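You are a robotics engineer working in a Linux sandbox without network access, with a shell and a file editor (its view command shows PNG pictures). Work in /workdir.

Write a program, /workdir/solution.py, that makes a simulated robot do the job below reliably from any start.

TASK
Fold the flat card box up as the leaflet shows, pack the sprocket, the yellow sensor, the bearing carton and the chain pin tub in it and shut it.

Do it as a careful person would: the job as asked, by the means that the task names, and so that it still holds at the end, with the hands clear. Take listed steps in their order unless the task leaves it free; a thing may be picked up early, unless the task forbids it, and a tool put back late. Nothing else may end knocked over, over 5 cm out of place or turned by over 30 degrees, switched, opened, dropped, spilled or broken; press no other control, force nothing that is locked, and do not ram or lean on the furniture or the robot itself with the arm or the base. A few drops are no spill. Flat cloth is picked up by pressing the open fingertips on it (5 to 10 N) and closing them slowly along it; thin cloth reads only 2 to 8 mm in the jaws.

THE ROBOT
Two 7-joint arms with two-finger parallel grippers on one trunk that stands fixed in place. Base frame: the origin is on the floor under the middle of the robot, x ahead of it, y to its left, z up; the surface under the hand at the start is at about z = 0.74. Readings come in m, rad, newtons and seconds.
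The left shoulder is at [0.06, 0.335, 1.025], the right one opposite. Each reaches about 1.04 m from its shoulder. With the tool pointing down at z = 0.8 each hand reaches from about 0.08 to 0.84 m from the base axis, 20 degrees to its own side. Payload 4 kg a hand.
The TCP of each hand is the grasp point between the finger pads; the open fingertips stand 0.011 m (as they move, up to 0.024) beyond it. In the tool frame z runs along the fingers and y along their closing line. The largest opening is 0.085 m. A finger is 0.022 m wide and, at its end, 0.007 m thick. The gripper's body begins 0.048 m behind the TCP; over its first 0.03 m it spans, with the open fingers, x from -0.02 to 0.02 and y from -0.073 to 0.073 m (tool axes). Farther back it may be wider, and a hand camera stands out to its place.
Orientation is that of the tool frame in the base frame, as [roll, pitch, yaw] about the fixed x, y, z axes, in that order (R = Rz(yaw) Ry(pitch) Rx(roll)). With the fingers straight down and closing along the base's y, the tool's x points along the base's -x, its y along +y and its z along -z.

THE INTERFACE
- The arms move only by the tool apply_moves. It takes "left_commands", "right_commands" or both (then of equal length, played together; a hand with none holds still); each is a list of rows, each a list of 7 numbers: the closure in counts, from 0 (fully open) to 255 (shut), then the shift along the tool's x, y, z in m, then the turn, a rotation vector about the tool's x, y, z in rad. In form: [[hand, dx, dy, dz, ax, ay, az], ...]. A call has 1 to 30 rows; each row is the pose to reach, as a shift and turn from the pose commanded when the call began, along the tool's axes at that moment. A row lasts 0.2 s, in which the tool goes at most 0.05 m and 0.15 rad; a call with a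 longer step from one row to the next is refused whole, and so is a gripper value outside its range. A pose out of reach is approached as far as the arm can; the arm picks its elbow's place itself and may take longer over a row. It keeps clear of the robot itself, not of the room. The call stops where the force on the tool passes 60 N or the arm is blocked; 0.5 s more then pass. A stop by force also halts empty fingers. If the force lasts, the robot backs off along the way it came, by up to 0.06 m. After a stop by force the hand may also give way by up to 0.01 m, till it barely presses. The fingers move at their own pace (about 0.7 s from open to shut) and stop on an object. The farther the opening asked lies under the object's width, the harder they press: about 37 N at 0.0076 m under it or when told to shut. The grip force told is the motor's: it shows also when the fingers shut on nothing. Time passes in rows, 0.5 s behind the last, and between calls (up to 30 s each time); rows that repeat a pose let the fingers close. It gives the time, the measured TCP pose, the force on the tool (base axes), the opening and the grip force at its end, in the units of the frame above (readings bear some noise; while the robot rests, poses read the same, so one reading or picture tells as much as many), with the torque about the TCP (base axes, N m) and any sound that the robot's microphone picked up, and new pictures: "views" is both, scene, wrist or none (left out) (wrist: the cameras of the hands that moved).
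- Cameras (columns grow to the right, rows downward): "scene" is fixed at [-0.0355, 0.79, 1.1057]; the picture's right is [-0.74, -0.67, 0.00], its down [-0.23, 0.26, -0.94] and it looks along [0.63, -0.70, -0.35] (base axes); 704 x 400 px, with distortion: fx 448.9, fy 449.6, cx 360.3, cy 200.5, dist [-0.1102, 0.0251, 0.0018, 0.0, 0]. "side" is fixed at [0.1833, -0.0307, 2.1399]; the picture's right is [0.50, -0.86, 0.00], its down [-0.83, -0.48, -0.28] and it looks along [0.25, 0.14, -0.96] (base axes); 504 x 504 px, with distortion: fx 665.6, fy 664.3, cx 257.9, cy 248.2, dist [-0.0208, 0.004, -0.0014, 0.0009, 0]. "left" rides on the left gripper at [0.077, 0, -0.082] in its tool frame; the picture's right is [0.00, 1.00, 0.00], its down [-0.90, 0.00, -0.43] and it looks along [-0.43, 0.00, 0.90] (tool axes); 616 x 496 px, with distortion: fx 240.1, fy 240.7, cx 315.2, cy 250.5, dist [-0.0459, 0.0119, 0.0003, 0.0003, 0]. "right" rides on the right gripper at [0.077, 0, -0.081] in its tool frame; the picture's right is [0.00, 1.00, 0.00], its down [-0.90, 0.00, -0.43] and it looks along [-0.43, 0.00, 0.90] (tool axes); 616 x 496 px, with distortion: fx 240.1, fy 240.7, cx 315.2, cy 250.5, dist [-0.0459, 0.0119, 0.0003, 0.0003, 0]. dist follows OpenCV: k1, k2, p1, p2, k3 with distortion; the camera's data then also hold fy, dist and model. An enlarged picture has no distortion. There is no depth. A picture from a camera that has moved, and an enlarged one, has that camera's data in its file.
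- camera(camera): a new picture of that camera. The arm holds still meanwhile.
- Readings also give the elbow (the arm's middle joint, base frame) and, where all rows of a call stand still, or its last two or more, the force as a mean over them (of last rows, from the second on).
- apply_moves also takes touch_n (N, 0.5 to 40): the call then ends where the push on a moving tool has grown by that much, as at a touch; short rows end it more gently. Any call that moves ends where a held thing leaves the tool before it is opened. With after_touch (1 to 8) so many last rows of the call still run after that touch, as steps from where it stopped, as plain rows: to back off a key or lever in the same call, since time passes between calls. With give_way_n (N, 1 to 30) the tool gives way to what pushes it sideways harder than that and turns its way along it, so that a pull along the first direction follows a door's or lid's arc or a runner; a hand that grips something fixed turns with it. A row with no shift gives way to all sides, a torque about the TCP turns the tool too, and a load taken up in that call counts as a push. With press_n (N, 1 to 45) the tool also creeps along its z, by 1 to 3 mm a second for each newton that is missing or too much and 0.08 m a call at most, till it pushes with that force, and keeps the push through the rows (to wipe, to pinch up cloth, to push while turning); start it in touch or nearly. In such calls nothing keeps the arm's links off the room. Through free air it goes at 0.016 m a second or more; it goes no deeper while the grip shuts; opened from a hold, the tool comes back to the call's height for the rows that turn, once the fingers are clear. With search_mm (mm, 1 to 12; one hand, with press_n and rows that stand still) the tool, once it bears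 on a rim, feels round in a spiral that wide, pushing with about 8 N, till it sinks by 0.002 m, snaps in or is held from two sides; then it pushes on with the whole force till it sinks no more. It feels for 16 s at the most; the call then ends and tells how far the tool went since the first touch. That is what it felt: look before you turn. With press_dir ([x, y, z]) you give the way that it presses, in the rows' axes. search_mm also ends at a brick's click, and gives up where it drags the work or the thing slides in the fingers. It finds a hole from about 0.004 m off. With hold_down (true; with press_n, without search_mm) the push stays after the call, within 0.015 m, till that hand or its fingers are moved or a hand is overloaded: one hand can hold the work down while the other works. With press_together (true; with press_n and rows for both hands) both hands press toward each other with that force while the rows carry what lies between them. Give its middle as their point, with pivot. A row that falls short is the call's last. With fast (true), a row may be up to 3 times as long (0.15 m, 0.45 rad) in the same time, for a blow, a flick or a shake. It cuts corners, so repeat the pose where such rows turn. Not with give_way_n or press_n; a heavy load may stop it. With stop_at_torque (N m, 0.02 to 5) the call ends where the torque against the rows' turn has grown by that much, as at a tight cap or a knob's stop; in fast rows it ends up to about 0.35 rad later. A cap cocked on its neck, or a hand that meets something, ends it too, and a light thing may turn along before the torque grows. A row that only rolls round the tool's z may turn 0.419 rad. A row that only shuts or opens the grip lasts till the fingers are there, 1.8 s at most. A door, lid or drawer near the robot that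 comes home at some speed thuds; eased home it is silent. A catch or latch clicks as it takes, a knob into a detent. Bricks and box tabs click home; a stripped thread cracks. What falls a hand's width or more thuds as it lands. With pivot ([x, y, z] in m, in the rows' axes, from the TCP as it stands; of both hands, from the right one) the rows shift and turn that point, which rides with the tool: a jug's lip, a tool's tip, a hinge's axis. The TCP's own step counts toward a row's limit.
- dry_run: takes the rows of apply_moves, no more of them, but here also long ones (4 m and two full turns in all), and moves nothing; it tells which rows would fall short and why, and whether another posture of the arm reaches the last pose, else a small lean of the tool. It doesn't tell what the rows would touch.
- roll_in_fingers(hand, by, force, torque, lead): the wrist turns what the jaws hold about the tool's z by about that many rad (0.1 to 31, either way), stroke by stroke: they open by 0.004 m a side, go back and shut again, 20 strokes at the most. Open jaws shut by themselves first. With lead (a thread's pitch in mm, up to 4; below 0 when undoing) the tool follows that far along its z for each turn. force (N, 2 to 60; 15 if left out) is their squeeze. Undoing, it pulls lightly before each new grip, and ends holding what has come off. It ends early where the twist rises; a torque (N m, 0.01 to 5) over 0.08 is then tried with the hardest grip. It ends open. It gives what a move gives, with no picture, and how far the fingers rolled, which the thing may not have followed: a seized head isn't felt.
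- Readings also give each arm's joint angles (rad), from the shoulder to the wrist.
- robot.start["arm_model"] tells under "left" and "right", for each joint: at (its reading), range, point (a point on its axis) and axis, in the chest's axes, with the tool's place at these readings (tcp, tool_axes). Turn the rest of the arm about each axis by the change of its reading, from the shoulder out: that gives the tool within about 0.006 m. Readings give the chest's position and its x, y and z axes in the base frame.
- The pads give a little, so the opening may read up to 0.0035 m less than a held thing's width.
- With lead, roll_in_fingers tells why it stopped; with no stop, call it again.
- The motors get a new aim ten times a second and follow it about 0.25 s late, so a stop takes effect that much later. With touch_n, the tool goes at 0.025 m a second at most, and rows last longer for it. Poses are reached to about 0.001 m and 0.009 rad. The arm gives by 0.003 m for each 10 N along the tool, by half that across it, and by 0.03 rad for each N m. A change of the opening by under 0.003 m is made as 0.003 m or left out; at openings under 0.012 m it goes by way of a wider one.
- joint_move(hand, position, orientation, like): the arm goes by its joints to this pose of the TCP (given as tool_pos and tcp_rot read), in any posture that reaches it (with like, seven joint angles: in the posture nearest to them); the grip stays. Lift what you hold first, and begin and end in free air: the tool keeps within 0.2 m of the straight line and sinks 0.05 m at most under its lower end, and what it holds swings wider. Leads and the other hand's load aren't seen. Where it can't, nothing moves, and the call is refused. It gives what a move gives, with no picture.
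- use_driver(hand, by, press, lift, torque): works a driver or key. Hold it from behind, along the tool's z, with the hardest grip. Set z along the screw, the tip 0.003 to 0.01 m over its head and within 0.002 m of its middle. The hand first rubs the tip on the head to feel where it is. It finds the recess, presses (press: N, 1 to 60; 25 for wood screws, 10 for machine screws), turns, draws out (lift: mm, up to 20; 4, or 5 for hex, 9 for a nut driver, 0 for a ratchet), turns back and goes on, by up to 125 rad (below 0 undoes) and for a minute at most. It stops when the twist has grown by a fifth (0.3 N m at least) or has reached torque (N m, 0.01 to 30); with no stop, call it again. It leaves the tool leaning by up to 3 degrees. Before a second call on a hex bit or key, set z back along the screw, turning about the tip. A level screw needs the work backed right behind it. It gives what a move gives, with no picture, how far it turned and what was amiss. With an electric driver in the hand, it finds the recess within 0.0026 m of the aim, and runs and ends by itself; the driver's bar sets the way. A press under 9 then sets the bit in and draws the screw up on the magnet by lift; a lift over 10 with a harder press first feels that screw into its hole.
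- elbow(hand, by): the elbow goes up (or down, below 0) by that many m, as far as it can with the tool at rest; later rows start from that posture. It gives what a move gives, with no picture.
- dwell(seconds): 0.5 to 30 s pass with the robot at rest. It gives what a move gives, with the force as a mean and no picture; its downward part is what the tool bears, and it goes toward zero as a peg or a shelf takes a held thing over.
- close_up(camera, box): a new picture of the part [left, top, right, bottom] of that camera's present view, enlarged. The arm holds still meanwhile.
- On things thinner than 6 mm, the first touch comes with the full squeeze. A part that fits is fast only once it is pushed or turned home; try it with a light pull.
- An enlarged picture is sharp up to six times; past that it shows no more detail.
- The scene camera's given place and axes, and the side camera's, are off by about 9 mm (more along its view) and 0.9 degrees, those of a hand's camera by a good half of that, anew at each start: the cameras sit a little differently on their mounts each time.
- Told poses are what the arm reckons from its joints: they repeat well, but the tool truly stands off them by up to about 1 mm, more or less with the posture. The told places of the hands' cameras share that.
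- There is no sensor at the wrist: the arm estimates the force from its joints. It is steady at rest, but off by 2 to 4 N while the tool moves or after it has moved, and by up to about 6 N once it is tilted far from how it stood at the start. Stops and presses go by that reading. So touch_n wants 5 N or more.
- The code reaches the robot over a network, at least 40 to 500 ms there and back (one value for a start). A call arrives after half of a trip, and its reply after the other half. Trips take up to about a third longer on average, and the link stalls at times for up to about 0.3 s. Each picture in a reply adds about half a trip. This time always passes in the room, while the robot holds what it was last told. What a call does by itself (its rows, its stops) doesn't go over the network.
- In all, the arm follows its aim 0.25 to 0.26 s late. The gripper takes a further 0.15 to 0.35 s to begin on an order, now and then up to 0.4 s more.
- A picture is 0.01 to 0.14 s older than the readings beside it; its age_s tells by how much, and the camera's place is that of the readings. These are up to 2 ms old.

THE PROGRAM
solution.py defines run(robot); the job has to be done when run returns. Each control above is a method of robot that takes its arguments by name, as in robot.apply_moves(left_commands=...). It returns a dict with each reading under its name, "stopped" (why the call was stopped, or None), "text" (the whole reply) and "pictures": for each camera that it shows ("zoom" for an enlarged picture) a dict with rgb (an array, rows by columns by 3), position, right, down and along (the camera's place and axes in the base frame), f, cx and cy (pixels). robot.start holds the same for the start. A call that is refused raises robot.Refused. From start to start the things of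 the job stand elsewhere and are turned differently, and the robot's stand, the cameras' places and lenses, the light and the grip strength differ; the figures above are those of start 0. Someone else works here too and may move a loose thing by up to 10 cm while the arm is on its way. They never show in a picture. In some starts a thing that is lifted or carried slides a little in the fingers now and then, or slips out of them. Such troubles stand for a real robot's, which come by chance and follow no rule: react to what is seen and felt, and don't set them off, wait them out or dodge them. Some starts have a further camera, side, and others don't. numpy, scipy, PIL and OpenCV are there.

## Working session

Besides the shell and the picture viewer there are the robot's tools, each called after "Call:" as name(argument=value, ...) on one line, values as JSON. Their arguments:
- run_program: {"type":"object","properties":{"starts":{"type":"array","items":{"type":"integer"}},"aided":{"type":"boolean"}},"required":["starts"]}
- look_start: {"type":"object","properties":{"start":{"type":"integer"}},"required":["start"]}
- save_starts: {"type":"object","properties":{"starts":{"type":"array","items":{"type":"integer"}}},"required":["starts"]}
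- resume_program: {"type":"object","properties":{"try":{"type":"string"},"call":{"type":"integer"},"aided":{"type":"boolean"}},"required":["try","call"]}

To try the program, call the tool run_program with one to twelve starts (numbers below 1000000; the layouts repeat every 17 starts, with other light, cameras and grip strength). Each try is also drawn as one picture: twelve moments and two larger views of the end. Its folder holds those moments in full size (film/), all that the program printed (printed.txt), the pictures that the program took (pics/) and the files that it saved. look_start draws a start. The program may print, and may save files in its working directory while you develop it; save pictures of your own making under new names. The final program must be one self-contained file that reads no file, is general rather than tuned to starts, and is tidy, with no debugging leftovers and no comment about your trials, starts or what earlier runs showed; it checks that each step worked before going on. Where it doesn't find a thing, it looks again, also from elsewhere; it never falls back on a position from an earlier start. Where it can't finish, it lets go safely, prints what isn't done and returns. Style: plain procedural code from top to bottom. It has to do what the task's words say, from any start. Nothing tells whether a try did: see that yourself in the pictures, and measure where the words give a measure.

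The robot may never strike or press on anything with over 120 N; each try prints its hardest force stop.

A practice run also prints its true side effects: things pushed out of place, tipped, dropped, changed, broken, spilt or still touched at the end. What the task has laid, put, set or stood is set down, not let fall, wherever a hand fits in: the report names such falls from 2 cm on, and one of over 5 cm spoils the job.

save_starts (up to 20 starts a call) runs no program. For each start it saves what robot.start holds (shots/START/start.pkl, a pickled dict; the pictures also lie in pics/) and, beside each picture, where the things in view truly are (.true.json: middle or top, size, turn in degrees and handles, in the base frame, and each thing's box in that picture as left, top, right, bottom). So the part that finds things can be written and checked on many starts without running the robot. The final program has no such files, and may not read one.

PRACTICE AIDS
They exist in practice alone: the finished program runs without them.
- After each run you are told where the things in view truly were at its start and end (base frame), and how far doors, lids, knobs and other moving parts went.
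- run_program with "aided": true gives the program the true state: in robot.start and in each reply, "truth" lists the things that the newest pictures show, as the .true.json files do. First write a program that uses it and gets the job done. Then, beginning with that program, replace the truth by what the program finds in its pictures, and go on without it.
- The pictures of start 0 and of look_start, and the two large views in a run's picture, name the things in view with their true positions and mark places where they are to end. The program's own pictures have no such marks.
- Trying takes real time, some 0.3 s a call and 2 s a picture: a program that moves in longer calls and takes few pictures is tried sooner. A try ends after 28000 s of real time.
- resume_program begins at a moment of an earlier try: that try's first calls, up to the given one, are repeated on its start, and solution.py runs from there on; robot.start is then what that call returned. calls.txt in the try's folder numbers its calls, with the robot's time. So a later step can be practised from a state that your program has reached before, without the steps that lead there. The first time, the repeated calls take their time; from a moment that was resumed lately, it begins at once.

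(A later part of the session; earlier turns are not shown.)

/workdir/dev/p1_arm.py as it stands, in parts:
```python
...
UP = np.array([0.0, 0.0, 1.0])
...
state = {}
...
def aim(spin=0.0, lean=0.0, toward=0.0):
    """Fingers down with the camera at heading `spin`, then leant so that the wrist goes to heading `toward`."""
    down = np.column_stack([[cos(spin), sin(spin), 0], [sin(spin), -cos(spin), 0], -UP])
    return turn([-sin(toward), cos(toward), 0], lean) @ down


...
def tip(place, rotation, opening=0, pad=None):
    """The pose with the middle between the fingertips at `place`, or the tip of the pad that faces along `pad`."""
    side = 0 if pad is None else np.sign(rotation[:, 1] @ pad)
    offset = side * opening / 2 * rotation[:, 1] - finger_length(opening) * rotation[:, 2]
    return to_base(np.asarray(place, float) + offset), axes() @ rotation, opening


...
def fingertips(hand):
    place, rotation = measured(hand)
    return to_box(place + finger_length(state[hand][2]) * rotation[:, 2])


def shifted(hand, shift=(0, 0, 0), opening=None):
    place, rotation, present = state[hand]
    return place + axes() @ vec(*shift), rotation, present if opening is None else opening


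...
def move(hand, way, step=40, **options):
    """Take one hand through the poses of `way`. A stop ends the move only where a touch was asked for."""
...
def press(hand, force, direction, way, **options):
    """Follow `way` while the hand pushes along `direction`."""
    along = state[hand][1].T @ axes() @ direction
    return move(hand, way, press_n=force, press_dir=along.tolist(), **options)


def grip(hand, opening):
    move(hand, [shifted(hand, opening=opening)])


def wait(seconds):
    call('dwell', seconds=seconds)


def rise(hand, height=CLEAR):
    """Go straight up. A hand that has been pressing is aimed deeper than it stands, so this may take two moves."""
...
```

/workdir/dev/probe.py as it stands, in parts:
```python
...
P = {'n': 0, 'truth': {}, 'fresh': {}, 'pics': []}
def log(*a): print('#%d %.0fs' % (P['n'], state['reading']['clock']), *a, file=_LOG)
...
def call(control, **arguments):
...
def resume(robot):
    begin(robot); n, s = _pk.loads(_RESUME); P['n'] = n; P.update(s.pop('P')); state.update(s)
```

Call:
run_program(starts=[113,114,115,116,117,118])

```text
start 113: the program ran to its end; ended at 860 s after 397 calls; force stops 0; side effects: none; picture: runs/064_start113/film.png
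truly, at the start (base frame, m): flat card box middle [0.431, 0.281, 0.741], turned 33.0 degrees; sprocket middle [0.405, -0.089, 0.752], turned -109.0 degrees; flat card box inside top [0.43, 0.283, 0.743], turned 33.0 degrees; yellow sensor middle [0.514, -0.02, 0.75], turned -124.0 degrees; bearing carton middle [0.278, 0.029, 0.75], turned 169.0 degrees; chain pin tub middle [0.267, -0.25, 0.753], turned 43.0 degrees; flat card box right side middle [0.528, 0.345, 0.741], turned to 0.0 degrees (shut 90.0, open 0.0); flat card box front wall middle [0.494, 0.184, 0.741], turned to -0.0 degrees (shut 90.0, open 0.0); flat card box wall top middle [0.509, 0.162, 0.741], turned to -0.0 degrees (shut 90.0, open 0.0); flat card box right front ear middle [0.592, 0.246, 0.741], turned to -0.0 degrees (shut 90.0, open 0.0); flat card box back wall middle [0.368, 0.378, 0.741], turned to -0.0 degrees (shut 90.0, open 0.0); flat card box left side middle [0.334, 0.218, 0.741], turned to 0.0 degrees (shut 90.0, open 0.0); flat card box inner wall middle [0.524, 0.139, 0.741], turned to 0.0 degrees (shut 90.0, open 0.0); flat card box right back ear middle [0.465, 0.441, 0.741], turned to 0.0 degrees (shut 90.0, open 0.0); flat card box left front ear middle [0.399, 0.12, 0.741], turned to -0.0 degrees (shut 90.0, open 0.0); leaflet middle [0.734, 0.327, 0.873], turned -92.0 degrees
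truly, at the end (base frame, m): flat card box middle [0.48, 0.112, 0.741], turned 1.0 degrees; sprocket middle [0.436, 0.08, 0.755], turned -149.0 degrees; flat card box inside top [0.48, 0.114, 0.743], turned 1.0 degrees; yellow sensor middle [0.522, 0.075, 0.753], turned -89.0 degrees; bearing carton middle [0.443, 0.151, 0.753], turned -90.0 degrees; chain pin tub middle [0.518, 0.151, 0.756], turned -2.0 degrees; flat card box wall top middle [0.481, 0.024, 0.79], turned to 86.6 degrees (shut 90.0, open 0.0); flat card box left front ear middle [0.418, 0.023, 0.766], turned to 89.6 degrees (shut 90.0, open 0.0); flat card box left back ear middle [0.414, 0.2, 0.766], turned to 89.5 degrees (shut 90.0, open 0.0); flat card box front wall middle [0.481, 0.02, 0.766], turned to 89.4 degrees (shut 90.0, open 0.0); flat card box back wall middle [0.478, 0.205, 0.766], turned to 87.4 degrees (shut 90.0, open 0.0); flat card box inner wall middle [0.481, 0.028, 0.766], turned to 92.6 degrees (shut 90.0, open 0.0); flat card box lid flap middle [0.481, 0.032, 0.77], turned to 87.1 degrees (shut 90.0, open 0.0); flat card box right front ear middle [0.544, 0.025, 0.766], turned to 89.6 degrees (shut 90.0, open 0.0); flat card box right back ear middle [0.543, 0.202, 0.766], turned to 89.5 degrees (shut 90.0, open 0.0); leaflet middle [0.734, 0.327, 0.873], turned -92.0 degrees
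truly, parts that move: flat card box right side turns from 90 (shut) to 0 (open) degrees: 0 at the start, 0 to 139.7 on the way, 89.2 at the end; flat card box front wall turns from 90 (shut) to 0 (open) degrees: -0 at the start, -0.1 to 90.6 on the way, 89.4 at the end; flat card box wall top turns from 90 (shut) to 0 (open) degrees: -0 at the start, -0.1 to 91.3 on the way, 86.6 at the end; flat card box right front ear turns from 90 (shut) to 0 (open) degrees: -0 at the start, -10.9 to 158.2 on the way, 89.6 at the end; flat card box back wall turns from 90 (shut) to 0 (open) degrees: -0 at the start, -1.4 to 87.4 on the way, 87.4 at the end; flat card box left side turns from 90 (shut) to 0 (open) degrees: 0 at the start, 0 to 144.6 on the way, 89.2 at the end; flat card box inner wall turns from 90 (shut) to 0 (open) degrees: 0 at the start, 0 to 127.3 on the way, 92.6 at the end; flat card box right back ear turns from 90 (shut) to 0 (open) degrees: 0 at the start, -10.9 to 157.1 on the way, 89.5 at the end
The box is folded, packed and shut.

start 114: the program ran to its end; ended at 1190 s after 486 calls; force stops 0; side effects: none; picture: runs/064_start114/film.png
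truly, at the start (base frame, m): flat card box middle [0.586, 0.368, 0.741], turned -31.0 degrees; sprocket middle [0.463, 0.122, 0.752], turned -173.0 degrees; flat card box inside top [0.587, 0.369, 0.743], turned -31.0 degrees; yellow sensor middle [0.497, -0.22, 0.75], turned -152.0 degrees; bearing carton middle [0.522, 0.033, 0.75], turned -41.0 degrees; chain pin tub middle [0.601, -0.07, 0.753], turned 93.0 degrees; flat card box left side middle [0.487, 0.427, 0.741], turned to 0.0 degrees (shut 90.0, open 0.0); flat card box left front ear middle [0.427, 0.326, 0.741], turned to -0.0 degrees (shut 90.0, open 0.0); flat card box front wall middle [0.527, 0.269, 0.741], turned to -0.0 degrees (shut 90.0, open 0.0); flat card box left back ear middle [0.546, 0.526, 0.741], turned to 0.0 degrees (shut 90.0, open 0.0); flat card box wall top middle [0.513, 0.245, 0.741], turned to -0.0 degrees (shut 90.0, open 0.0); flat card box back wall middle [0.645, 0.467, 0.741], turned to -0.0 degrees (shut 90.0, open 0.0); flat card box inner wall middle [0.499, 0.222, 0.741], turned to 0.0 degrees (shut 90.0, open 0.0); flat card box right side middle [0.685, 0.309, 0.741], turned to 0.0 degrees (shut 90.0, open 0.0); flat card box right front ear middle [0.625, 0.208, 0.741], turned to -0.0 degrees (shut 90.0, open 0.0); flat card box left lid wing middle [0.613, 0.619, 0.741], turned to 0.0 degrees (shut 90.0, open 0.0)
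truly, at the end (base frame, m): flat card box middle [0.537, 0.085, 0.741], turned -1.0 degrees; sprocket middle [0.497, 0.052, 0.755], turned 141.0 degrees; flat card box inside top [0.537, 0.087, 0.743], turned -1.0 degrees; yellow sensor middle [0.58, 0.047, 0.753], turned -91.0 degrees; bearing carton middle [0.502, 0.125, 0.753], turned 90.0 degrees; chain pin tub middle [0.577, 0.12, 0.756], turned 47.0 degrees; flat card box left front ear middle [0.474, -0.002, 0.766], turned to 89.6 degrees (shut 90.0, open 0.0); flat card box wall top middle [0.536, -0.003, 0.79], turned to 89.9 degrees (shut 90.0, open 0.0); flat card box front wall middle [0.536, -0.006, 0.766], turned to 89.4 degrees (shut 90.0, open 0.0); flat card box inner wall middle [0.536, 0.001, 0.766], turned to 89.3 degrees (shut 90.0, open 0.0); flat card box lid flap middle [0.536, 0.005, 0.769], turned to 86.6 degrees (shut 90.0, open 0.0); flat card box left back ear middle [0.473, 0.175, 0.766], turned to 89.4 degrees (shut 90.0, open 0.0); flat card box right front ear middle [0.599, -0.003, 0.766], turned to 89.6 degrees (shut 90.0, open 0.0); flat card box back wall middle [0.538, 0.178, 0.766], turned to 87.4 degrees (shut 90.0, open 0.0); flat card box left side middle [0.445, 0.086, 0.766], turned to 89.3 degrees (shut 90.0, open 0.0); flat card box left lid wing middle [0.45, 0.09, 0.77], turned to 89.5 degrees (shut 90.0, open 0.0)
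truly, parts that move: flat card box left side turns from 90 (shut) to 0 (open) degrees: 0 at the start, 0 to 146.7 on the way, 89.3 at the end; flat card box left front ear turns from 90 (shut) to 0 (open) degrees: -0 at the start, -28.1 to 159.3 on the way, 89.6 at the end; flat card box front wall turns from 90 (shut) to 0 (open) degrees: -0 at the start, -0.1 to 90.5 on the way, 89.4 at the end; flat card box left back ear turns from 90 (shut) to 0 (open) degrees: 0 at the start, -28 to 157.6 on the way, 89.4 at the end; flat card box wall top turns from 90 (shut) to 0 (open) degrees: -0 at the start, -0.1 to 97.1 on the way, 89.9 at the end; flat card box back wall turns from 90 (shut) to 0 (open) degrees: -0 at the start, -1.9 to 87.4 on the way, 87.4 at the end; flat card box inner wall turns from 90 (shut) to 0 (open) degrees: 0 at the start, 0 to 115.6 on the way, 89.3 at the end; flat card box right side turns from 90 (shut) to 0 (open) degrees: 0 at the start, 0 to 142.9 on the way, 89.3 at the end
Trouble with making room: row 1 steps farther than a row can; nothing moved.
Trouble with clearing the right hand: the right hand could not finish a move (out of reach).
The box is folded, packed and shut.

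start 115: the program ran to its end; ended at 958 s after 417 calls; force stops 0; side effects: none; picture: runs/064_start115/film.png
truly, at the start (base frame, m): flat card box middle [0.461, 0.235, 0.741], turned -4.0 degrees; sprocket middle [0.399, -0.169, 0.752], turned -112.0 degrees; flat card box inside top [0.461, 0.237, 0.743], turned -4.0 degrees; yellow sensor middle [0.651, -0.044, 0.75], turned -26.0 degrees; bearing carton middle [0.624, -0.244, 0.75], turned 24.0 degrees; chain pin tub middle [0.623, -0.128, 0.753], turned -158.0 degrees; flat card box right side middle [0.576, 0.228, 0.741], turned to 0.0 degrees (shut 90.0, open 0.0); flat card box back wall middle [0.468, 0.351, 0.741], turned to -0.0 degrees (shut 90.0, open 0.0); flat card box front wall middle [0.453, 0.12, 0.741], turned to -0.0 degrees (shut 90.0, open 0.0); flat card box right back ear middle [0.583, 0.343, 0.741], turned to 0.0 degrees (shut 90.0, open 0.0); flat card box left side middle [0.345, 0.243, 0.741], turned to 0.0 degrees (shut 90.0, open 0.0); flat card box wall top middle [0.451, 0.092, 0.741], turned to -0.0 degrees (shut 90.0, open 0.0); flat card box right front ear middle [0.568, 0.111, 0.741], turned to -0.0 degrees (shut 90.0, open 0.0); flat card box left back ear middle [0.353, 0.358, 0.741], turned to 0.0 degrees (shut 90.0, open 0.0); flat card box inner wall middle [0.45, 0.066, 0.741], turned to 0.0 degrees (shut 90.0, open 0.0); flat card box left front ear middle [0.338, 0.125, 0.741], turned to -0.0 degrees (shut 90.0, open 0.0)
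truly, at the end (base frame, m): flat card box middle [0.499, 0.138, 0.741], turned -1.0 degrees; sprocket middle [0.455, 0.107, 0.755], turned -159.0 degrees; flat card box inside top [0.499, 0.14, 0.743], turned -1.0 degrees; yellow sensor middle [0.542, 0.098, 0.753], turned -92.0 degrees; bearing carton middle [0.464, 0.179, 0.753], turned 88.0 degrees; chain pin tub middle [0.54, 0.173, 0.756], turned 152.0 degrees; flat card box left back ear middle [0.436, 0.228, 0.766], turned to 89.4 degrees (shut 90.0, open 0.0); flat card box back wall middle [0.501, 0.231, 0.766], turned to 87.4 degrees (shut 90.0, open 0.0); flat card box wall top middle [0.497, 0.05, 0.789], turned to 90.6 degrees (shut 90.0, open 0.0); flat card box left front ear middle [0.434, 0.051, 0.766], turned to 89.6 degrees (shut 90.0, open 0.0); flat card box front wall middle [0.497, 0.046, 0.766], turned to 89.4 degrees (shut 90.0, open 0.0); flat card box inner wall middle [0.497, 0.054, 0.766], turned to 88.5 degrees (shut 90.0, open 0.0); flat card box lid flap middle [0.497, 0.058, 0.767], turned to 86.2 degrees (shut 90.0, open 0.0); flat card box left lid wing middle [0.412, 0.144, 0.769], turned to 89.9 degrees (shut 90.0, open 0.0); flat card box lid middle [0.499, 0.145, 0.788], turned to 93.4 degrees (shut 90.0, open 0.0); flat card box right front ear middle [0.559, 0.048, 0.766], turned to 89.6 degrees (shut 90.0, open 0.0)
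truly, parts that move: flat card box right side turns from 90 (shut) to 0 (open) degrees: 0 at the start, 0 to 143.1 on the way, 89.4 at the end; flat card box back wall turns from 90 (shut) to 0 (open) degrees: -0 at the start, -1.2 to 87.4 on the way, 87.4 at the end; flat card box front wall turns from 90 (shut) to 0 (open) degrees: -0 at the start, -0.1 to 90.5 on the way, 89.4 at the end; flat card box right back ear turns from 90 (shut) to 0 (open) degrees: 0 at the start, -19.6 to 156.8 on the way, 89.4 at the end; flat card box left side turns from 90 (shut) to 0 (open) degrees: 0 at the start, -0.1 to 146.5 on the way, 89.4 at the end; flat card box wall top turns from 90 (shut) to 0 (open) degrees: -0 at the start, -0.1 to 95.3 on the way, 90.6 at the end; flat card box right front ear turns from 90 (shut) to 0 (open) degrees: -0 at the start, -19.6 to 159.5 on the way, 89.6 at the end; flat card box left back ear turns from 90 (shut) to 0 (open) degrees: 0 at the start, -27.9 to 156.9 on the way, 89.4 at the end
The box is folded, packed and shut.

start 116: the program ran to its end; ended at 840 s after 395 calls; force stops 0; side effects: none; picture: runs/064_start116/film.png
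truly, at the start (base frame, m): flat card box middle [0.411, 0.2, 0.741], turned 4.0 degrees; sprocket middle [0.308, -0.051, 0.752], turned 47.0 degrees; flat card box inside top [0.411, 0.202, 0.743], turned 4.0 degrees; yellow sensor middle [0.362, -0.174, 0.75], turned -94.0 degrees; bearing carton middle [0.497, -0.209, 0.75], turned -131.0 degrees; chain pin tub middle [0.416, -0.085, 0.753], turned -90.0 degrees; flat card box right side middle [0.526, 0.208, 0.741], turned to 0.0 degrees (shut 90.0, open 0.0); flat card box right back ear middle [0.518, 0.323, 0.741], turned to 0.0 degrees (shut 90.0, open 0.0); flat card box inner wall middle [0.423, 0.031, 0.741], turned to 0.0 degrees (shut 90.0, open 0.0); flat card box back wall middle [0.403, 0.316, 0.741], turned to -0.0 degrees (shut 90.0, open 0.0); leaflet middle [0.734, 0.201, 0.873], turned -89.0 degrees; flat card box wall top middle [0.421, 0.058, 0.741], turned to -0.0 degrees (shut 90.0, open 0.0); flat card box right front ear middle [0.534, 0.091, 0.741], turned to -0.0 degrees (shut 90.0, open 0.0); flat card box front wall middle [0.419, 0.085, 0.741], turned to -0.0 degrees (shut 90.0, open 0.0); flat card box right lid wing middle [0.5, 0.437, 0.741], turned to 0.0 degrees (shut 90.0, open 0.0); flat card box lid middle [0.395, 0.426, 0.741], turned to 0.0 degrees (shut 90.0, open 0.0)
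truly, at the end (base frame, m): flat card box middle [0.463, 0.182, 0.741], turned 0.0 degrees; sprocket middle [0.421, 0.15, 0.755], turned 8.0 degrees; flat card box inside top [0.463, 0.184, 0.743], turned 0.0 degrees; yellow sensor middle [0.505, 0.144, 0.753], turned -90.0 degrees; bearing carton middle [0.427, 0.221, 0.753], turned 0.0 degrees; chain pin tub middle [0.503, 0.217, 0.756], turned -130.0 degrees; flat card box left back ear middle [0.398, 0.27, 0.766], turned to 89.5 degrees (shut 90.0, open 0.0); flat card box back wall middle [0.462, 0.275, 0.766], turned to 87.4 degrees (shut 90.0, open 0.0); flat card box right back ear middle [0.527, 0.271, 0.766], turned to 89.5 degrees (shut 90.0, open 0.0); flat card box lid middle [0.463, 0.189, 0.79], turned to 92.4 degrees (shut 90.0, open 0.0); flat card box left lid wing middle [0.376, 0.185, 0.771], turned to 89.6 degrees (shut 90.0, open 0.0); flat card box left side middle [0.371, 0.182, 0.766], turned to 89.2 degrees (shut 90.0, open 0.0); flat card box right lid wing middle [0.549, 0.187, 0.771], turned to 93.7 degrees (shut 90.0, open 0.0); flat card box wall top middle [0.464, 0.094, 0.79], turned to 84.2 degrees (shut 90.0, open 0.0); flat card box right side middle [0.555, 0.183, 0.766], turned to 89.2 degrees (shut 90.0, open 0.0); flat card box left front ear middle [0.401, 0.093, 0.766], turned to 89.6 degrees (shut 90.0, open 0.0)
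truly, parts that move: flat card box right side turns from 90 (shut) to 0 (open) degrees: 0 at the start, 0 to 143.4 on the way, 89.2 at the end; flat card box right back ear turns from 90 (shut) to 0 (open) degrees: 0 at the start, -20.3 to 157.4 on the way, 89.5 at the end; flat card box inner wall turns from 90 (shut) to 0 (open) degrees: 0 at the start, 0 to 124.9 on the way, 94.9 at the end; flat card box back wall turns from 90 (shut) to 0 (open) degrees: -0 at the start, -0.7 to 87.4 on the way, 87.4 at the end; flat card box wall top turns from 90 (shut) to 0 (open) degrees: -0 at the start, -0.1 to 86.3 on the way, 84.2 at the end; flat card box right front ear turns from 90 (shut) to 0 (open) degrees: -0 at the start, -20.4 to 158.8 on the way, 89.6 at the end; flat card box front wall turns from 90 (shut) to 0 (open) degrees: -0 at the start, -0.1 to 90.6 on the way, 89.4 at the end; flat card box right lid wing turns from 90 (shut) to 0 (open) degrees: 0 at the start, 0 to 158.1 on the way, 93.7 at the end
The box is folded, packed and shut.

start 117: the program ran to its end; ended at 1002 s after 396 calls; force stops 0; side effects: none; picture: runs/064_start117/film.png
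truly, at the start (base frame, m): flat card box middle [0.351, 0.165, 0.741], turned 3.0 degrees; sprocket middle [0.266, -0.117, 0.752], turned -80.0 degrees; flat card box inside top [0.351, 0.167, 0.743], turned 3.0 degrees; yellow sensor middle [0.45, -0.118, 0.75], turned -150.0 degrees; bearing carton middle [0.372, -0.198, 0.75], turned 81.0 degrees; chain pin tub middle [0.527, -0.126, 0.753], turned 157.0 degrees; flat card box right side middle [0.467, 0.172, 0.741], turned to 0.0 degrees (shut 90.0, open 0.0); flat card box right back ear middle [0.46, 0.287, 0.741], turned to 0.0 degrees (shut 90.0, open 0.0); flat card box right front ear middle [0.473, 0.055, 0.741], turned to -0.0 degrees (shut 90.0, open 0.0); leaflet middle [0.738, 0.327, 0.873], turned -73.0 degrees; flat card box back wall middle [0.345, 0.281, 0.741], turned to -0.0 degrees (shut 90.0, open 0.0); flat card box front wall middle [0.358, 0.05, 0.741], turned to -0.0 degrees (shut 90.0, open 0.0); flat card box right lid wing middle [0.444, 0.4, 0.741], turned to 0.0 degrees (shut 90.0, open 0.0); flat card box wall top middle [0.359, 0.022, 0.741], turned to -0.0 degrees (shut 90.0, open 0.0); flat card box inner wall middle [0.361, -0.004, 0.741], turned to 0.0 degrees (shut 90.0, open 0.0); flat card box lid middle [0.339, 0.391, 0.741], turned to 0.0 degrees (shut 90.0, open 0.0)
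truly, at the end (base frame, m): flat card box middle [0.472, 0.136, 0.741], turned 0.0 degrees; sprocket middle [0.428, 0.104, 0.755], turned -123.0 degrees; flat card box inside top [0.472, 0.138, 0.743], turned 0.0 degrees; yellow sensor middle [0.515, 0.098, 0.753], turned -90.0 degrees; bearing carton middle [0.435, 0.178, 0.753], turned 179.0 degrees; chain pin tub middle [0.512, 0.173, 0.756], turned 114.0 degrees; flat card box left back ear middle [0.407, 0.225, 0.766], turned to 89.9 degrees (shut 90.0, open 0.0); flat card box back wall middle [0.472, 0.229, 0.766], turned to 87.4 degrees (shut 90.0, open 0.0); flat card box wall top middle [0.472, 0.048, 0.79], turned to 89.5 degrees (shut 90.0, open 0.0); flat card box right back ear middle [0.536, 0.225, 0.766], turned to 89.9 degrees (shut 90.0, open 0.0); flat card box left front ear middle [0.409, 0.048, 0.766], turned to 89.6 degrees (shut 90.0, open 0.0); flat card box front wall middle [0.472, 0.045, 0.766], turned to 89.4 degrees (shut 90.0, open 0.0); flat card box inner wall middle [0.472, 0.052, 0.766], turned to 89.7 degrees (shut 90.0, open 0.0); flat card box lid flap middle [0.472, 0.056, 0.768], turned to 86.6 degrees (shut 90.0, open 0.0); flat card box right front ear middle [0.534, 0.048, 0.766], turned to 89.6 degrees (shut 90.0, open 0.0); flat card box lid middle [0.472, 0.144, 0.789], turned to 93.1 degrees (shut 90.0, open 0.0)
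truly, parts that move: flat card box right side turns from 90 (shut) to 0 (open) degrees: 0 at the start, 0 to 140.8 on the way, 89.3 at the end; flat card box right back ear turns from 90 (shut) to 0 (open) degrees: 0 at the start, -13.1 to 157.2 on the way, 89.9 at the end; flat card box right front ear turns from 90 (shut) to 0 (open) degrees: -0 at the start, -13.1 to 158.8 on the way, 89.6 at the end; flat card box back wall turns from 90 (shut) to 0 (open) degrees: -0 at the start, -1.7 to 87.4 on the way, 87.4 at the end; flat card box front wall turns from 90 (shut) to 0 (open) degrees: -0 at the start, -0.1 to 90.5 on the way, 89.4 at the end; flat card box right lid wing turns from 90 (shut) to 0 (open) degrees: 0 at the start, 0 to 155 on the way, 92.5 at the end; flat card box wall top turns from 90 (shut) to 0 (open) degrees: -0 at the start, -0.2 to 97.1 on the way, 89.5 at the end; flat card box inner wall turns from 90 (shut) to 0 (open) degrees: 0 at the start, -1.3 to 119.2 on the way, 89.7 at the end
The box is folded, packed and shut.

start 118: the program ran to its end; ended at 916 s after 391 calls; force stops 0; side effects: none; picture: runs/064_start118/film.png
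truly, at the start (base frame, m): flat card box middle [0.459, 0.134, 0.741], turned -8.0 degrees; sprocket middle [0.437, -0.137, 0.752], turned -83.0 degrees; flat card box inside top [0.46, 0.135, 0.743], turned -8.0 degrees; yellow sensor middle [0.312, -0.345, 0.75], turned -57.0 degrees; bearing carton middle [0.416, -0.288, 0.75], turned -157.0 degrees; chain pin tub middle [0.472, -0.213, 0.753], turned -175.0 degrees; flat card box right front ear middle [0.558, 0.002, 0.741], turned to -0.0 degrees (shut 90.0, open 0.0); flat card box right side middle [0.574, 0.118, 0.741], turned to 0.0 degrees (shut 90.0, open 0.0); flat card box front wall middle [0.444, 0.019, 0.741], turned to -0.0 degrees (shut 90.0, open 0.0); flat card box wall top middle [0.44, -0.008, 0.741], turned to -0.0 degrees (shut 90.0, open 0.0); flat card box inner wall middle [0.436, -0.035, 0.741], turned to 0.0 degrees (shut 90.0, open 0.0); leaflet middle [0.778, 0.169, 0.873], turned -100.0 degrees; flat card box right back ear middle [0.589, 0.232, 0.741], turned to 0.0 degrees (shut 90.0, open 0.0); flat card box left front ear middle [0.329, 0.033, 0.741], turned to -0.0 degrees (shut 90.0, open 0.0); flat card box back wall middle [0.475, 0.248, 0.741], turned to -0.0 degrees (shut 90.0, open 0.0); flat card box left side middle [0.345, 0.149, 0.741], turned to 0.0 degrees (shut 90.0, open 0.0)
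truly, at the end (base frame, m): flat card box middle [0.49, 0.142, 0.741], turned -2.0 degrees; sprocket middle [0.446, 0.109, 0.755], turned -123.0 degrees; flat card box inside top [0.49, 0.144, 0.743], turned -2.0 degrees; yellow sensor middle [0.532, 0.102, 0.753], turned -92.0 degrees; bearing carton middle [0.455, 0.183, 0.753], turned -92.0 degrees; chain pin tub middle [0.532, 0.174, 0.756], turned 138.0 degrees; flat card box left back ear middle [0.428, 0.232, 0.766], turned to 89.5 degrees (shut 90.0, open 0.0); flat card box back wall middle [0.493, 0.235, 0.766], turned to 87.4 degrees (shut 90.0, open 0.0); flat card box wall top middle [0.487, 0.053, 0.79], turned to 90.0 degrees (shut 90.0, open 0.0); flat card box right back ear middle [0.558, 0.228, 0.766], turned to 89.4 degrees (shut 90.0, open 0.0); flat card box left front ear middle [0.425, 0.056, 0.766], turned to 89.6 degrees (shut 90.0, open 0.0); flat card box front wall middle [0.487, 0.05, 0.766], turned to 89.4 degrees (shut 90.0, open 0.0); flat card box inner wall middle [0.487, 0.057, 0.766], turned to 89.1 degrees (shut 90.0, open 0.0); flat card box lid flap middle [0.487, 0.062, 0.769], turned to 86.9 degrees (shut 90.0, open 0.0); flat card box lid middle [0.49, 0.149, 0.789], turned to 92.7 degrees (shut 90.0, open 0.0); flat card box left lid wing middle [0.403, 0.149, 0.771], turned to 90.0 degrees (shut 90.0, open 0.0)
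truly, parts that move: flat card box right front ear turns from 90 (shut) to 0 (open) degrees: -0 at the start, -23.5 to 158.5 on the way, 89.6 at the end; flat card box right side turns from 90 (shut) to 0 (open) degrees: 0 at the start, 0 to 144.5 on the way, 89.2 at the end; flat card box front wall turns from 90 (shut) to 0 (open) degrees: -0 at the start, -0.1 to 90.5 on the way, 89.4 at the end; flat card box wall top turns from 90 (shut) to 0 (open) degrees: -0 at the start, -0.3 to 95.9 on the way, 90 at the end; flat card box inner wall turns from 90 (shut) to 0 (open) degrees: 0 at the start, 0 to 111.4 on the way, 89.1 at the end; flat card box right back ear turns from 90 (shut) to 0 (open) degrees: 0 at the start, -23.5 to 157.7 on the way, 89.4 at the end; flat card box left front ear turns from 90 (shut) to 0 (open) degrees: -0 at the start, -23.7 to 159.3 on the way, 89.6 at the end; flat card box back wall turns from 90 (shut) to 0 (open) degrees: -0 at the start, -1.1 to 87.4 on the way, 87.4 at the end
The box is folded, packed and shut.
```

```bash
cd /workdir && ./lg 064_start114 . 60 | cut -c1-190; ./lg 064_start116 "pinch" 40 | cut -c1-170
```

```text
== runs/064_start114
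#12 30s survey [587.4 364.6 -30.4] {'cha': [605, -73], 'spr': [468, 116], 'bea': [526, 28], 'yel': [503, -223]}
#19 45s calibrate l True [586.8 368.1 -30.7] [-2.1 -1.2 11.3 0.3 -0.1 0.1] 
#26 62s calibrate r True [585.8 367.4 -30.8] [-4.5 1.5 4.5 -0.3 -0.2 0.1] 
#26 62s work_place [515 75 0]
#32 75s pick chain pin tub True w46.8 g32 
#39 85s carry chain pin tub True to [600 -215] off [3 0] 
#45 95s pick bearing carton True w52.0 g32 
#52 106s carry bearing carton True to [705 -215] off [0 0] 
#58 117s pick sprocket True w52.4 g33 
#61 124s STOP 5 (right hand): touch
#65 129s carry sprocket True to [415 -275] off [0 0] 
#70 144s says: right hand out of reach, approached as far as the arm can: row 12 (row 12: joint 4 at its end (1 is at the shoulder); short by 0.013 m and 0.052 rad)
#73 152s says: right hand out of reach, approached as far as the arm can: row 2 (row 2: joint 4 at its end (1 is at the shoulder); short by 0.01 m and 0.0 rad)
#85 173s survey [617.1 358.5 -9.4] {'cha': [604, -218], 'spr': [414, -273], 'bea': [707, -216], 'yel': [497, -217]}
#92 187s calibrate l True [617.2 359.2 -9.4] [-1.6 -1.1 11.5 0.3 -0.1 0 ] 
#99 205s calibrate r True [616.4 358.6 -9.4] [-4.2 1.8 5 -0.1 -0.3 0 ] 
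#99 205s work_place [515 75 0]
#120 245s survey [566.2 137.7 4.2] {'cha': [604, -218], 'spr': [415, -274], 'bea': [707, -215], 'yel': [497, -216]}
#120 245s inspect r LOST [566.2 137.7 4.2] 
#131 265s inspect r ok [527.2 86 0.7] 
#142 282s inspect r ok [519.1 78 0 ] 
#148 294s inspect l ok [520.8 80.4 0.1] NS~-0.9 
#156 315s inspect l ok [522.1 81.4 0.2] NS~-0.8 
#159 339s held l tip [-30 10 22] F [-2 -1 0] w56.0 g0 
#162 345s inspect l ok [522.8 82.1 0.3] NS~0.4 
#170 365s inspect l ok [527.2 83.3 -0.1] NS~14.2 
#173 389s held l tip [-30 10 26] F [-7 0 10] w57.6 g5 
#176 395s inspect l ok [527.5 83.4 -0.1] NS~86.1 
#184 410s inspect l ok [521.5 81.2 -0.6] FS~-0.1 
#192 431s inspect l ok [521.5 82.5 -0.3] FS~21.8 
#195 455s held l tip [34 10 29] F [4 1 6] w57.2 g3 
#198 461s inspect l ok [522.1 83.4 -0.3] FS~82.7 
#201 485s held l tip [32 10 27] F [2 0 7] w56.8 g3 
#204 492s inspect l ok [522.1 83.7 -0.3] FS~84.1 
#212 508s inspect l ok [521.5 81.7 -0.3] 
#222 540s inspect l ok [522.3 82.6 -0.3] NBE~95.0 FBE~104.0 
#230 556s inspect r ok [522 79.6 -0.5] 
#240 586s inspect r ok [522.6 79.4 -0.5] NFE~97.3 FFE~107.2 
#248 602s inspect r ok [523 80.2 -0.5] 
#256 621s inspect r ok [524.1 79.7 -0.6] WT~12.3 
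#259 630s pinch r tip [16 -141 29] F [1 1 1] w2.8 g27 
#264 646s inspect r ok [524.6 79.8 -0.9] FW~45.7 
#272 661s inspect r ok [523.2 80.6 -0.8] 
#274 670s over r tip [14 -74 50] F [-2 -1 3] w46.4 g1 
#275 674s STOP 18 (right hand): left; 
#276 679s shut r tip [15 -85 25] F [-4 2 8] w18.4 g30 
#277 683s squeezed r tip [16 -93 20] F [-5 -8 7] w18.0 g33 
#278 686s upright r tip [16 -89 21] F [-1 -3 5] w9.2 g32 
#283 697s says: heard: click, click
#284 698s seated l tip [-67 -88 52] F [-7 5 30] w0.0 g24 
#291 710s inspect r ok [526.1 79.3 -0.9] FW~90.3 
#297 723s inspect l ok [528 86.6 -1.4] NW~-0.9 
#305 743s inspect l ok [536.8 87.8 -1.4] NW~-1.6 
#308 765s held l tip [-30 235 15] F [-1 0 0] w56.0 g0 
#311 771s inspect l ok [536.9 87.8 -1.4] NW~-1.3 
#319 790s inspect l ok [537.3 88 -1.6] NW~13.7 
#322 812s held l tip [-29 235 15] F [-3 -1 4] w56.4 g1 
#325 818s inspect l ok [537.1 88.2 -1.6] NW~94.6 
#333 832s inspect l ok [534.8 88.1 -0.6] FW~0.5 
#341 854s inspect l ok [535.1 88.7 -0.5] FW~29.7 
Trouble with clearing the right hand: the right hand could not finish a move (out of reach).
The box is folded, packed and shut.
== runs/064_start116
#166 372s pinch r tip [16 -146 27] F [-1 -4 0] w2.7 g39 
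#171 388s inspect r ok [450.2 172.2 -0 ] FW~45.1 
#179 401s inspect r ok [450.2 172.4 -0 ] 
#181 407s over r tip [14 -73 49] F [0 0 3] w46.2 g0 
#183 417s shut r tip [14 -89 25] F [-2 -6 11] w9.2 g38 
#192 432s says: heard: click, click
#193 434s seated l tip [-68 -87 51] F [-5 -1 31] w0.0 g35 
#201 444s inspect r ok [452.6 175 -0.2] FW~88.7 
#207 453s inspect l ok [451.9 182.8 -0.7] NW~-0.7 
#215 472s inspect l ok [460.9 183.8 -0.5] NW~13.1 
#218 492s held l tip [-32 235 17] F [0 0 6] w56.8 g1 
#221 499s inspect l ok [460.6 183.6 -0.5] NW~90.5 
#229 509s inspect l ok [457.6 183.7 0.2] FW~1.9 
#237 527s inspect l ok [462.1 184 0.9] FW~-3.9 
#240 548s held l tip [30 234 15] F [-1 0 0] w56.4 g0 
#243 554s inspect l ok [461.7 185 0.9] FW~-2.4 
#251 571s inspect l ok [461.6 185.7 1 ] FW~22.0 
#254 591s held l tip [30 235 16] F [1 0 5] w56.4 g1 
#257 596s inspect l ok [461.8 186.1 1 ] FW~93.2 
#265 607s inspect l ok [459.4 185.7 0.5] tuck~-3.5 
#273 621s inspect l ok [459.6 184.7 0.5] tuck~15.7 
#276 635s held l tip [1 272 34] F [0 4 0] w56.8 g2 
#279 639s inspect l ok [460 184.8 0.6] tuck~63.2 
#287 651s inspect l ok [460.4 182.3 0.7] 
#289 658s pinch l tip [-84 235 22] F [-2 2 1] w2.7 g38 
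#290 662s carry l tip [-83 97 147] F [4 2 -11] w3.1 g39 
#295 679s inspect l ok [463.1 186.9 0.8] BW~33.7 
#300 684s inspect r ok [461.2 180.7 0.2] 
#306 694s pick sprocket True w52.4 g44 
#313 704s carry sprocket True to [422 147] off [-4 3] 
#315 705s inspect r ok [461.5 180.4 0.3] 
#321 714s pick yellow sensor True w32.0 g44 
#322 715s STOP 4 (right hand): left; 
#327 721s carry yellow sensor False to [502 143] off [-127 -272] 
#329 722s inspect r ok [461.2 180.4 0.3] 
#335 732s pick yellow sensor True w32.0 g43 
#342 742s carry yellow sensor True to [501 143] off [-3 0] 
#344 743s inspect r ok [461 180.3 0.4] 
#350 752s pick bearing carton True w52.0 g43 
#357 764s carry bearing carton True to [427 220] off [-2 0] 
The box is folded, packed and shut.
```

View /workdir/runs/064_start114/film.png

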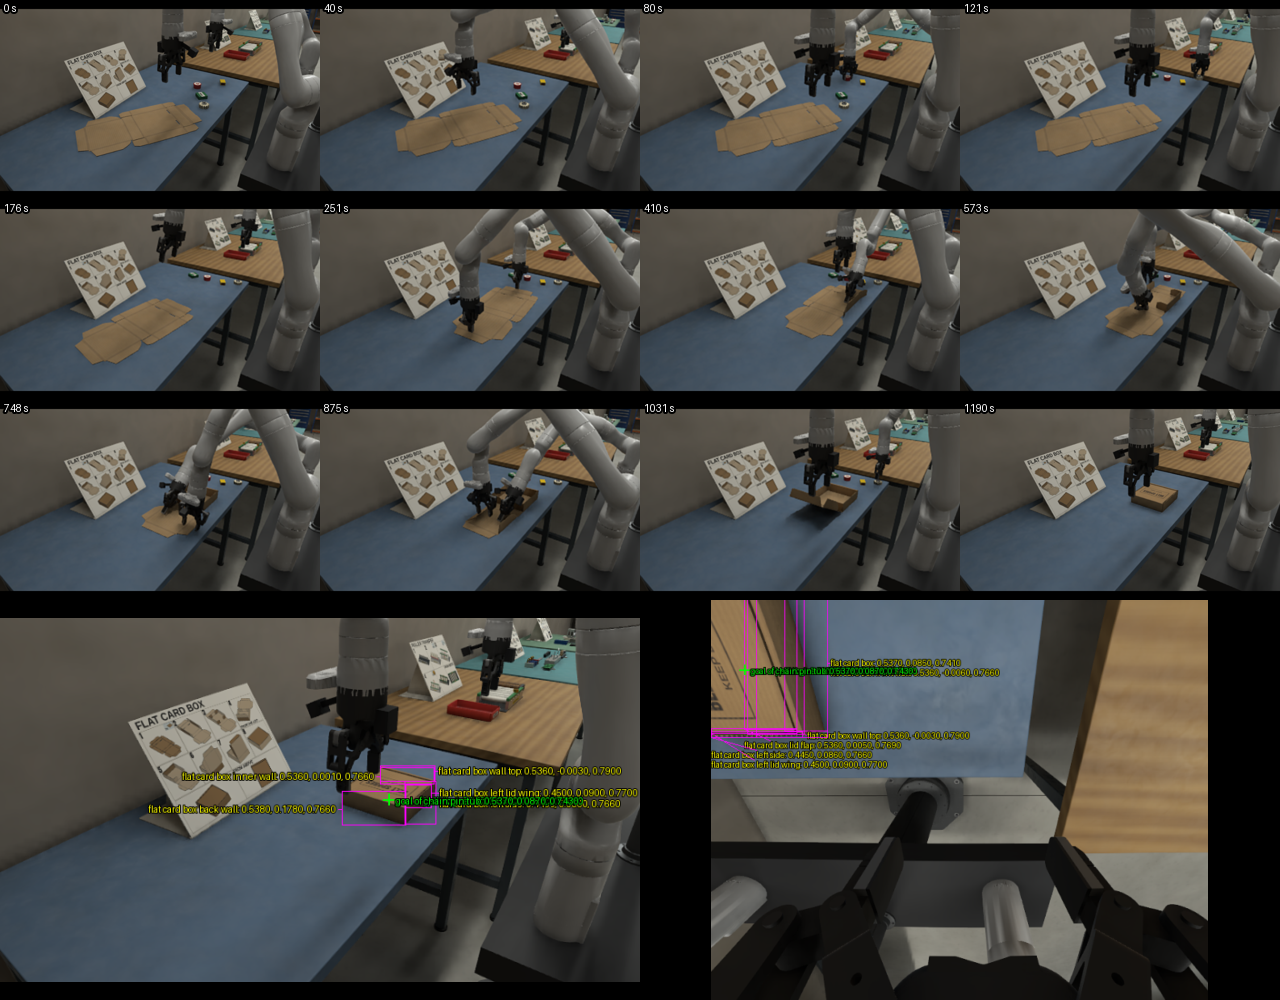

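```bash
cd /workdir && cat dev/r1.py; sed -n 186,200p runs/064_start116/calls.txt | cut -c1-160
cat > dev/r1.py <<'E'
def run(robot):
    resume(robot)
    P['truth'] = {'x': 1}
    def w(tag):
        call('camera', camera='scene'); call('camera', camera='right')
        log(tag, {n: P['truth'].get(n, {}).get('now') for n in ('front wall', 'wall top', 'inner wall')}, 'F', state['reading']['left_force'], fingertips('left'))
    w('clicked')
    grip('right', 30); w('opened')
    press('left', 45, -UP, [shifted('left')] * 8, hold_down=True); w('45N')
    wait(8); w('8s')
    rise('right')
    rise('left'); w('left up')
    leant = aim(90, 32, 180)
    move('left', [tip([-50, -76, 80], leant), tip([-50, -76, 60], leant)])
    press('left', 30, -UP, [shifted('left')] * 8, hold_down=True); w('inner edge')
    wait(8); w('8s')
    rise('left'); w('left up')
    wait(20); w('20s')
E
./mk 064_start116 193
```

```text
def run(robot):
    resume(robot)
    try:
        if P['n'] > 200:
            state['angles'].update({'wall top': 55, 'inner wall': 58})
            hold_down('left', (0, 55), 22, 90, -90)
        roll_front()
        if 6 < gap('right') < 14: seat_tabs()
        else: grip('right', 45)
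        state['angles'].update({'wall top': 90, 'inner wall': 90})
        inspect('right', -90, 'front wall')
    except RuntimeError as e: log('FAILED', e)
186 422.3 s apply_moves
187 424.4 s apply_moves
188 426.4 s apply_moves
189 427.6 s apply_moves
190 429.8 s apply_moves
191 431.0 s apply_moves
192 432.1 s apply_moves
193 433.5 s apply_moves
194 434.9 s apply_moves
195 436.0 s apply_moves
196 436.8 s apply_moves
197 437.8 s apply_moves
198 438.5 s apply_moves
199 442.0 s apply_moves
200 443.6 s apply_moves
ok
```

Call:
resume_program(try="064_start116", call=193, aided=true)

```text
start 116: the program ran to its end; ended at 486 s after 31 calls; force stops 0; side effects: none; picture: runs/065_start116/film.png
truly, at the start (base frame, m): flat card box middle [0.411, 0.2, 0.741], turned 4.0 degrees; sprocket middle [0.308, -0.051, 0.752], turned 47.0 degrees; flat card box inside top [0.411, 0.202, 0.743], turned 4.0 degrees; yellow sensor middle [0.362, -0.174, 0.75], turned -94.0 degrees; bearing carton middle [0.497, -0.209, 0.75], turned -131.0 degrees; chain pin tub middle [0.416, -0.085, 0.753], turned -90.0 degrees; flat card box right side middle [0.526, 0.208, 0.741], turned to 0.0 degrees (shut 90.0, open 0.0); flat card box right back ear middle [0.518, 0.323, 0.741], turned to 0.0 degrees (shut 90.0, open 0.0); flat card box inner wall middle [0.423, 0.031, 0.741], turned to 0.0 degrees (shut 90.0, open 0.0); flat card box back wall middle [0.403, 0.316, 0.741], turned to -0.0 degrees (shut 90.0, open 0.0); leaflet middle [0.734, 0.201, 0.873], turned -89.0 degrees; flat card box wall top middle [0.421, 0.058, 0.741], turned to -0.0 degrees (shut 90.0, open 0.0); flat card box right front ear middle [0.534, 0.091, 0.741], turned to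 -0.0 degrees (shut 90.0, open 0.0); flat card box front wall middle [0.419, 0.085, 0.741], turned to -0.0 degrees (shut 90.0, open 0.0); flat card box right lid wing middle [0.5, 0.437, 0.741], turned to 0.0 degrees (shut 90.0, open 0.0); flat card box lid middle [0.395, 0.426, 0.741], turned to 0.0 degrees (shut 90.0, open 0.0)
truly, at the end (base frame, m): flat card box middle [0.454, 0.175, 0.742], turned 0.0 degrees; sprocket middle [0.265, -0.13, 0.752], turned 52.0 degrees; flat card box inside top [0.454, 0.177, 0.743], turned 0.0 degrees; yellow sensor middle [0.362, -0.174, 0.75], turned -94.0 degrees; bearing carton middle [0.497, -0.209, 0.75], turned -131.0 degrees; chain pin tub middle [0.569, -0.13, 0.753], turned -86.0 degrees; flat card box wall top middle [0.453, 0.086, 0.789], turned to 91.5 degrees (shut 90.0, open 0.0); flat card box left front ear middle [0.391, 0.087, 0.766], turned to 89.6 degrees (shut 90.0, open 0.0); flat card box front wall middle [0.453, 0.083, 0.766], turned to 89.4 degrees (shut 90.0, open 0.0); flat card box inner wall middle [0.453, 0.09, 0.766], turned to 87.7 degrees (shut 90.0, open 0.0); flat card box right front ear middle [0.516, 0.086, 0.766], turned to 89.6 degrees (shut 90.0, open 0.0); flat card box left side middle [0.362, 0.175, 0.766], turned to 89.5 degrees (shut 90.0, open 0.0); flat card box right side middle [0.545, 0.174, 0.766], turned to 89.5 degrees (shut 90.0, open 0.0); flat card box left back ear middle [0.389, 0.263, 0.766], turned to 89.4 degrees (shut 90.0, open 0.0); flat card box right back ear middle [0.519, 0.263, 0.766], turned to 90.4 degrees (shut 90.0, open 0.0); flat card box back wall middle [0.454, 0.291, 0.742], turned to -0.1 degrees (shut 90.0, open 0.0)
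truly, parts that move: flat card box right side turns from 90 (shut) to 0 (open) degrees: 0 at the start, 0 to 143.4 on the way, 89.5 at the end; flat card box right back ear turns from 90 (shut) to 0 (open) degrees: 0 at the start, -20.3 to 157.4 on the way, 90.4 at the end; flat card box inner wall turns from 90 (shut) to 0 (open) degrees: 0 at the start, 0 to 124.9 on the way, 87.7 at the end; flat card box back wall turns from 90 (shut) to 0 (open) degrees: -0 at the start, -1.7 to 0.4 on the way, -0.1 at the end; flat card box wall top turns from 90 (shut) to 0 (open) degrees: -0 at the start, -0.1 to 93 on the way, 91.5 at the end; flat card box right front ear turns from 90 (shut) to 0 (open) degrees: -0 at the start, -20.4 to 158.8 on the way, 89.6 at the end; flat card box front wall turns from 90 (shut) to 0 (open) degrees: -0 at the start, -0.1 to 90.6 on the way, 89.4 at the end; flat card box right lid wing turns from 90 (shut) to 0 (open) degrees: 0 at the start, 0 to 0.1 on the way, 0.1 at the end
```

```bash
cd /workdir && ./lg
```

```text
== runs/065_start116
#195 434s clicked {'front wall': 89.8, 'wall top': 86.2, 'inner wall': 94.4} F [-5.2, -1.4, 30.6] [-67.8 -87.3 51.3]
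#198 435s opened {'front wall': 89.8, 'wall top': 86.2, 'inner wall': 94.4} F [-5, -1.4, 30.7] [-67.5 -87.4 51.3]
#201 438s 45N {'front wall': 89.8, 'wall top': 92.3, 'inner wall': 88.3} F [-7.2, -0.6, 44.2] [-67.4 -88.3 50.7]
#204 446s 8s {'front wall': 89.5, 'wall top': 92.8, 'inner wall': 87.7} F [-5.6, -1.6, 42.7] [-66.4 -89.1 50.5]
#210 450s left up {'front wall': 89.4, 'wall top': 91.5, 'inner wall': 87.7} F [-0.5, -2.9, -1.3] [-68.5 -87.3 90 ]
#214 454s inner edge {'front wall': 89.4, 'wall top': 91.5, 'inner wall': 87.7} F [-7.4, -0.2, 31] [-49.3 -77.6 50.6]
#217 462s 8s {'front wall': 89.4, 'wall top': 91.5, 'inner wall': 87.6} F [-5.6, -0.2, 30] [-48.5 -77.9 50.7]
#221 464s left up {'front wall': 89.4, 'wall top': 91.5, 'inner wall': 87.7} F [-1, -1.9, -1.3] [-49 -76.5 90.2]
#224 485s 20s {'front wall': 89.4, 'wall top': 91.5, 'inner wall': 87.7} F [-1, -2, -1.5] [-48.9 -76.8 90.2]
```

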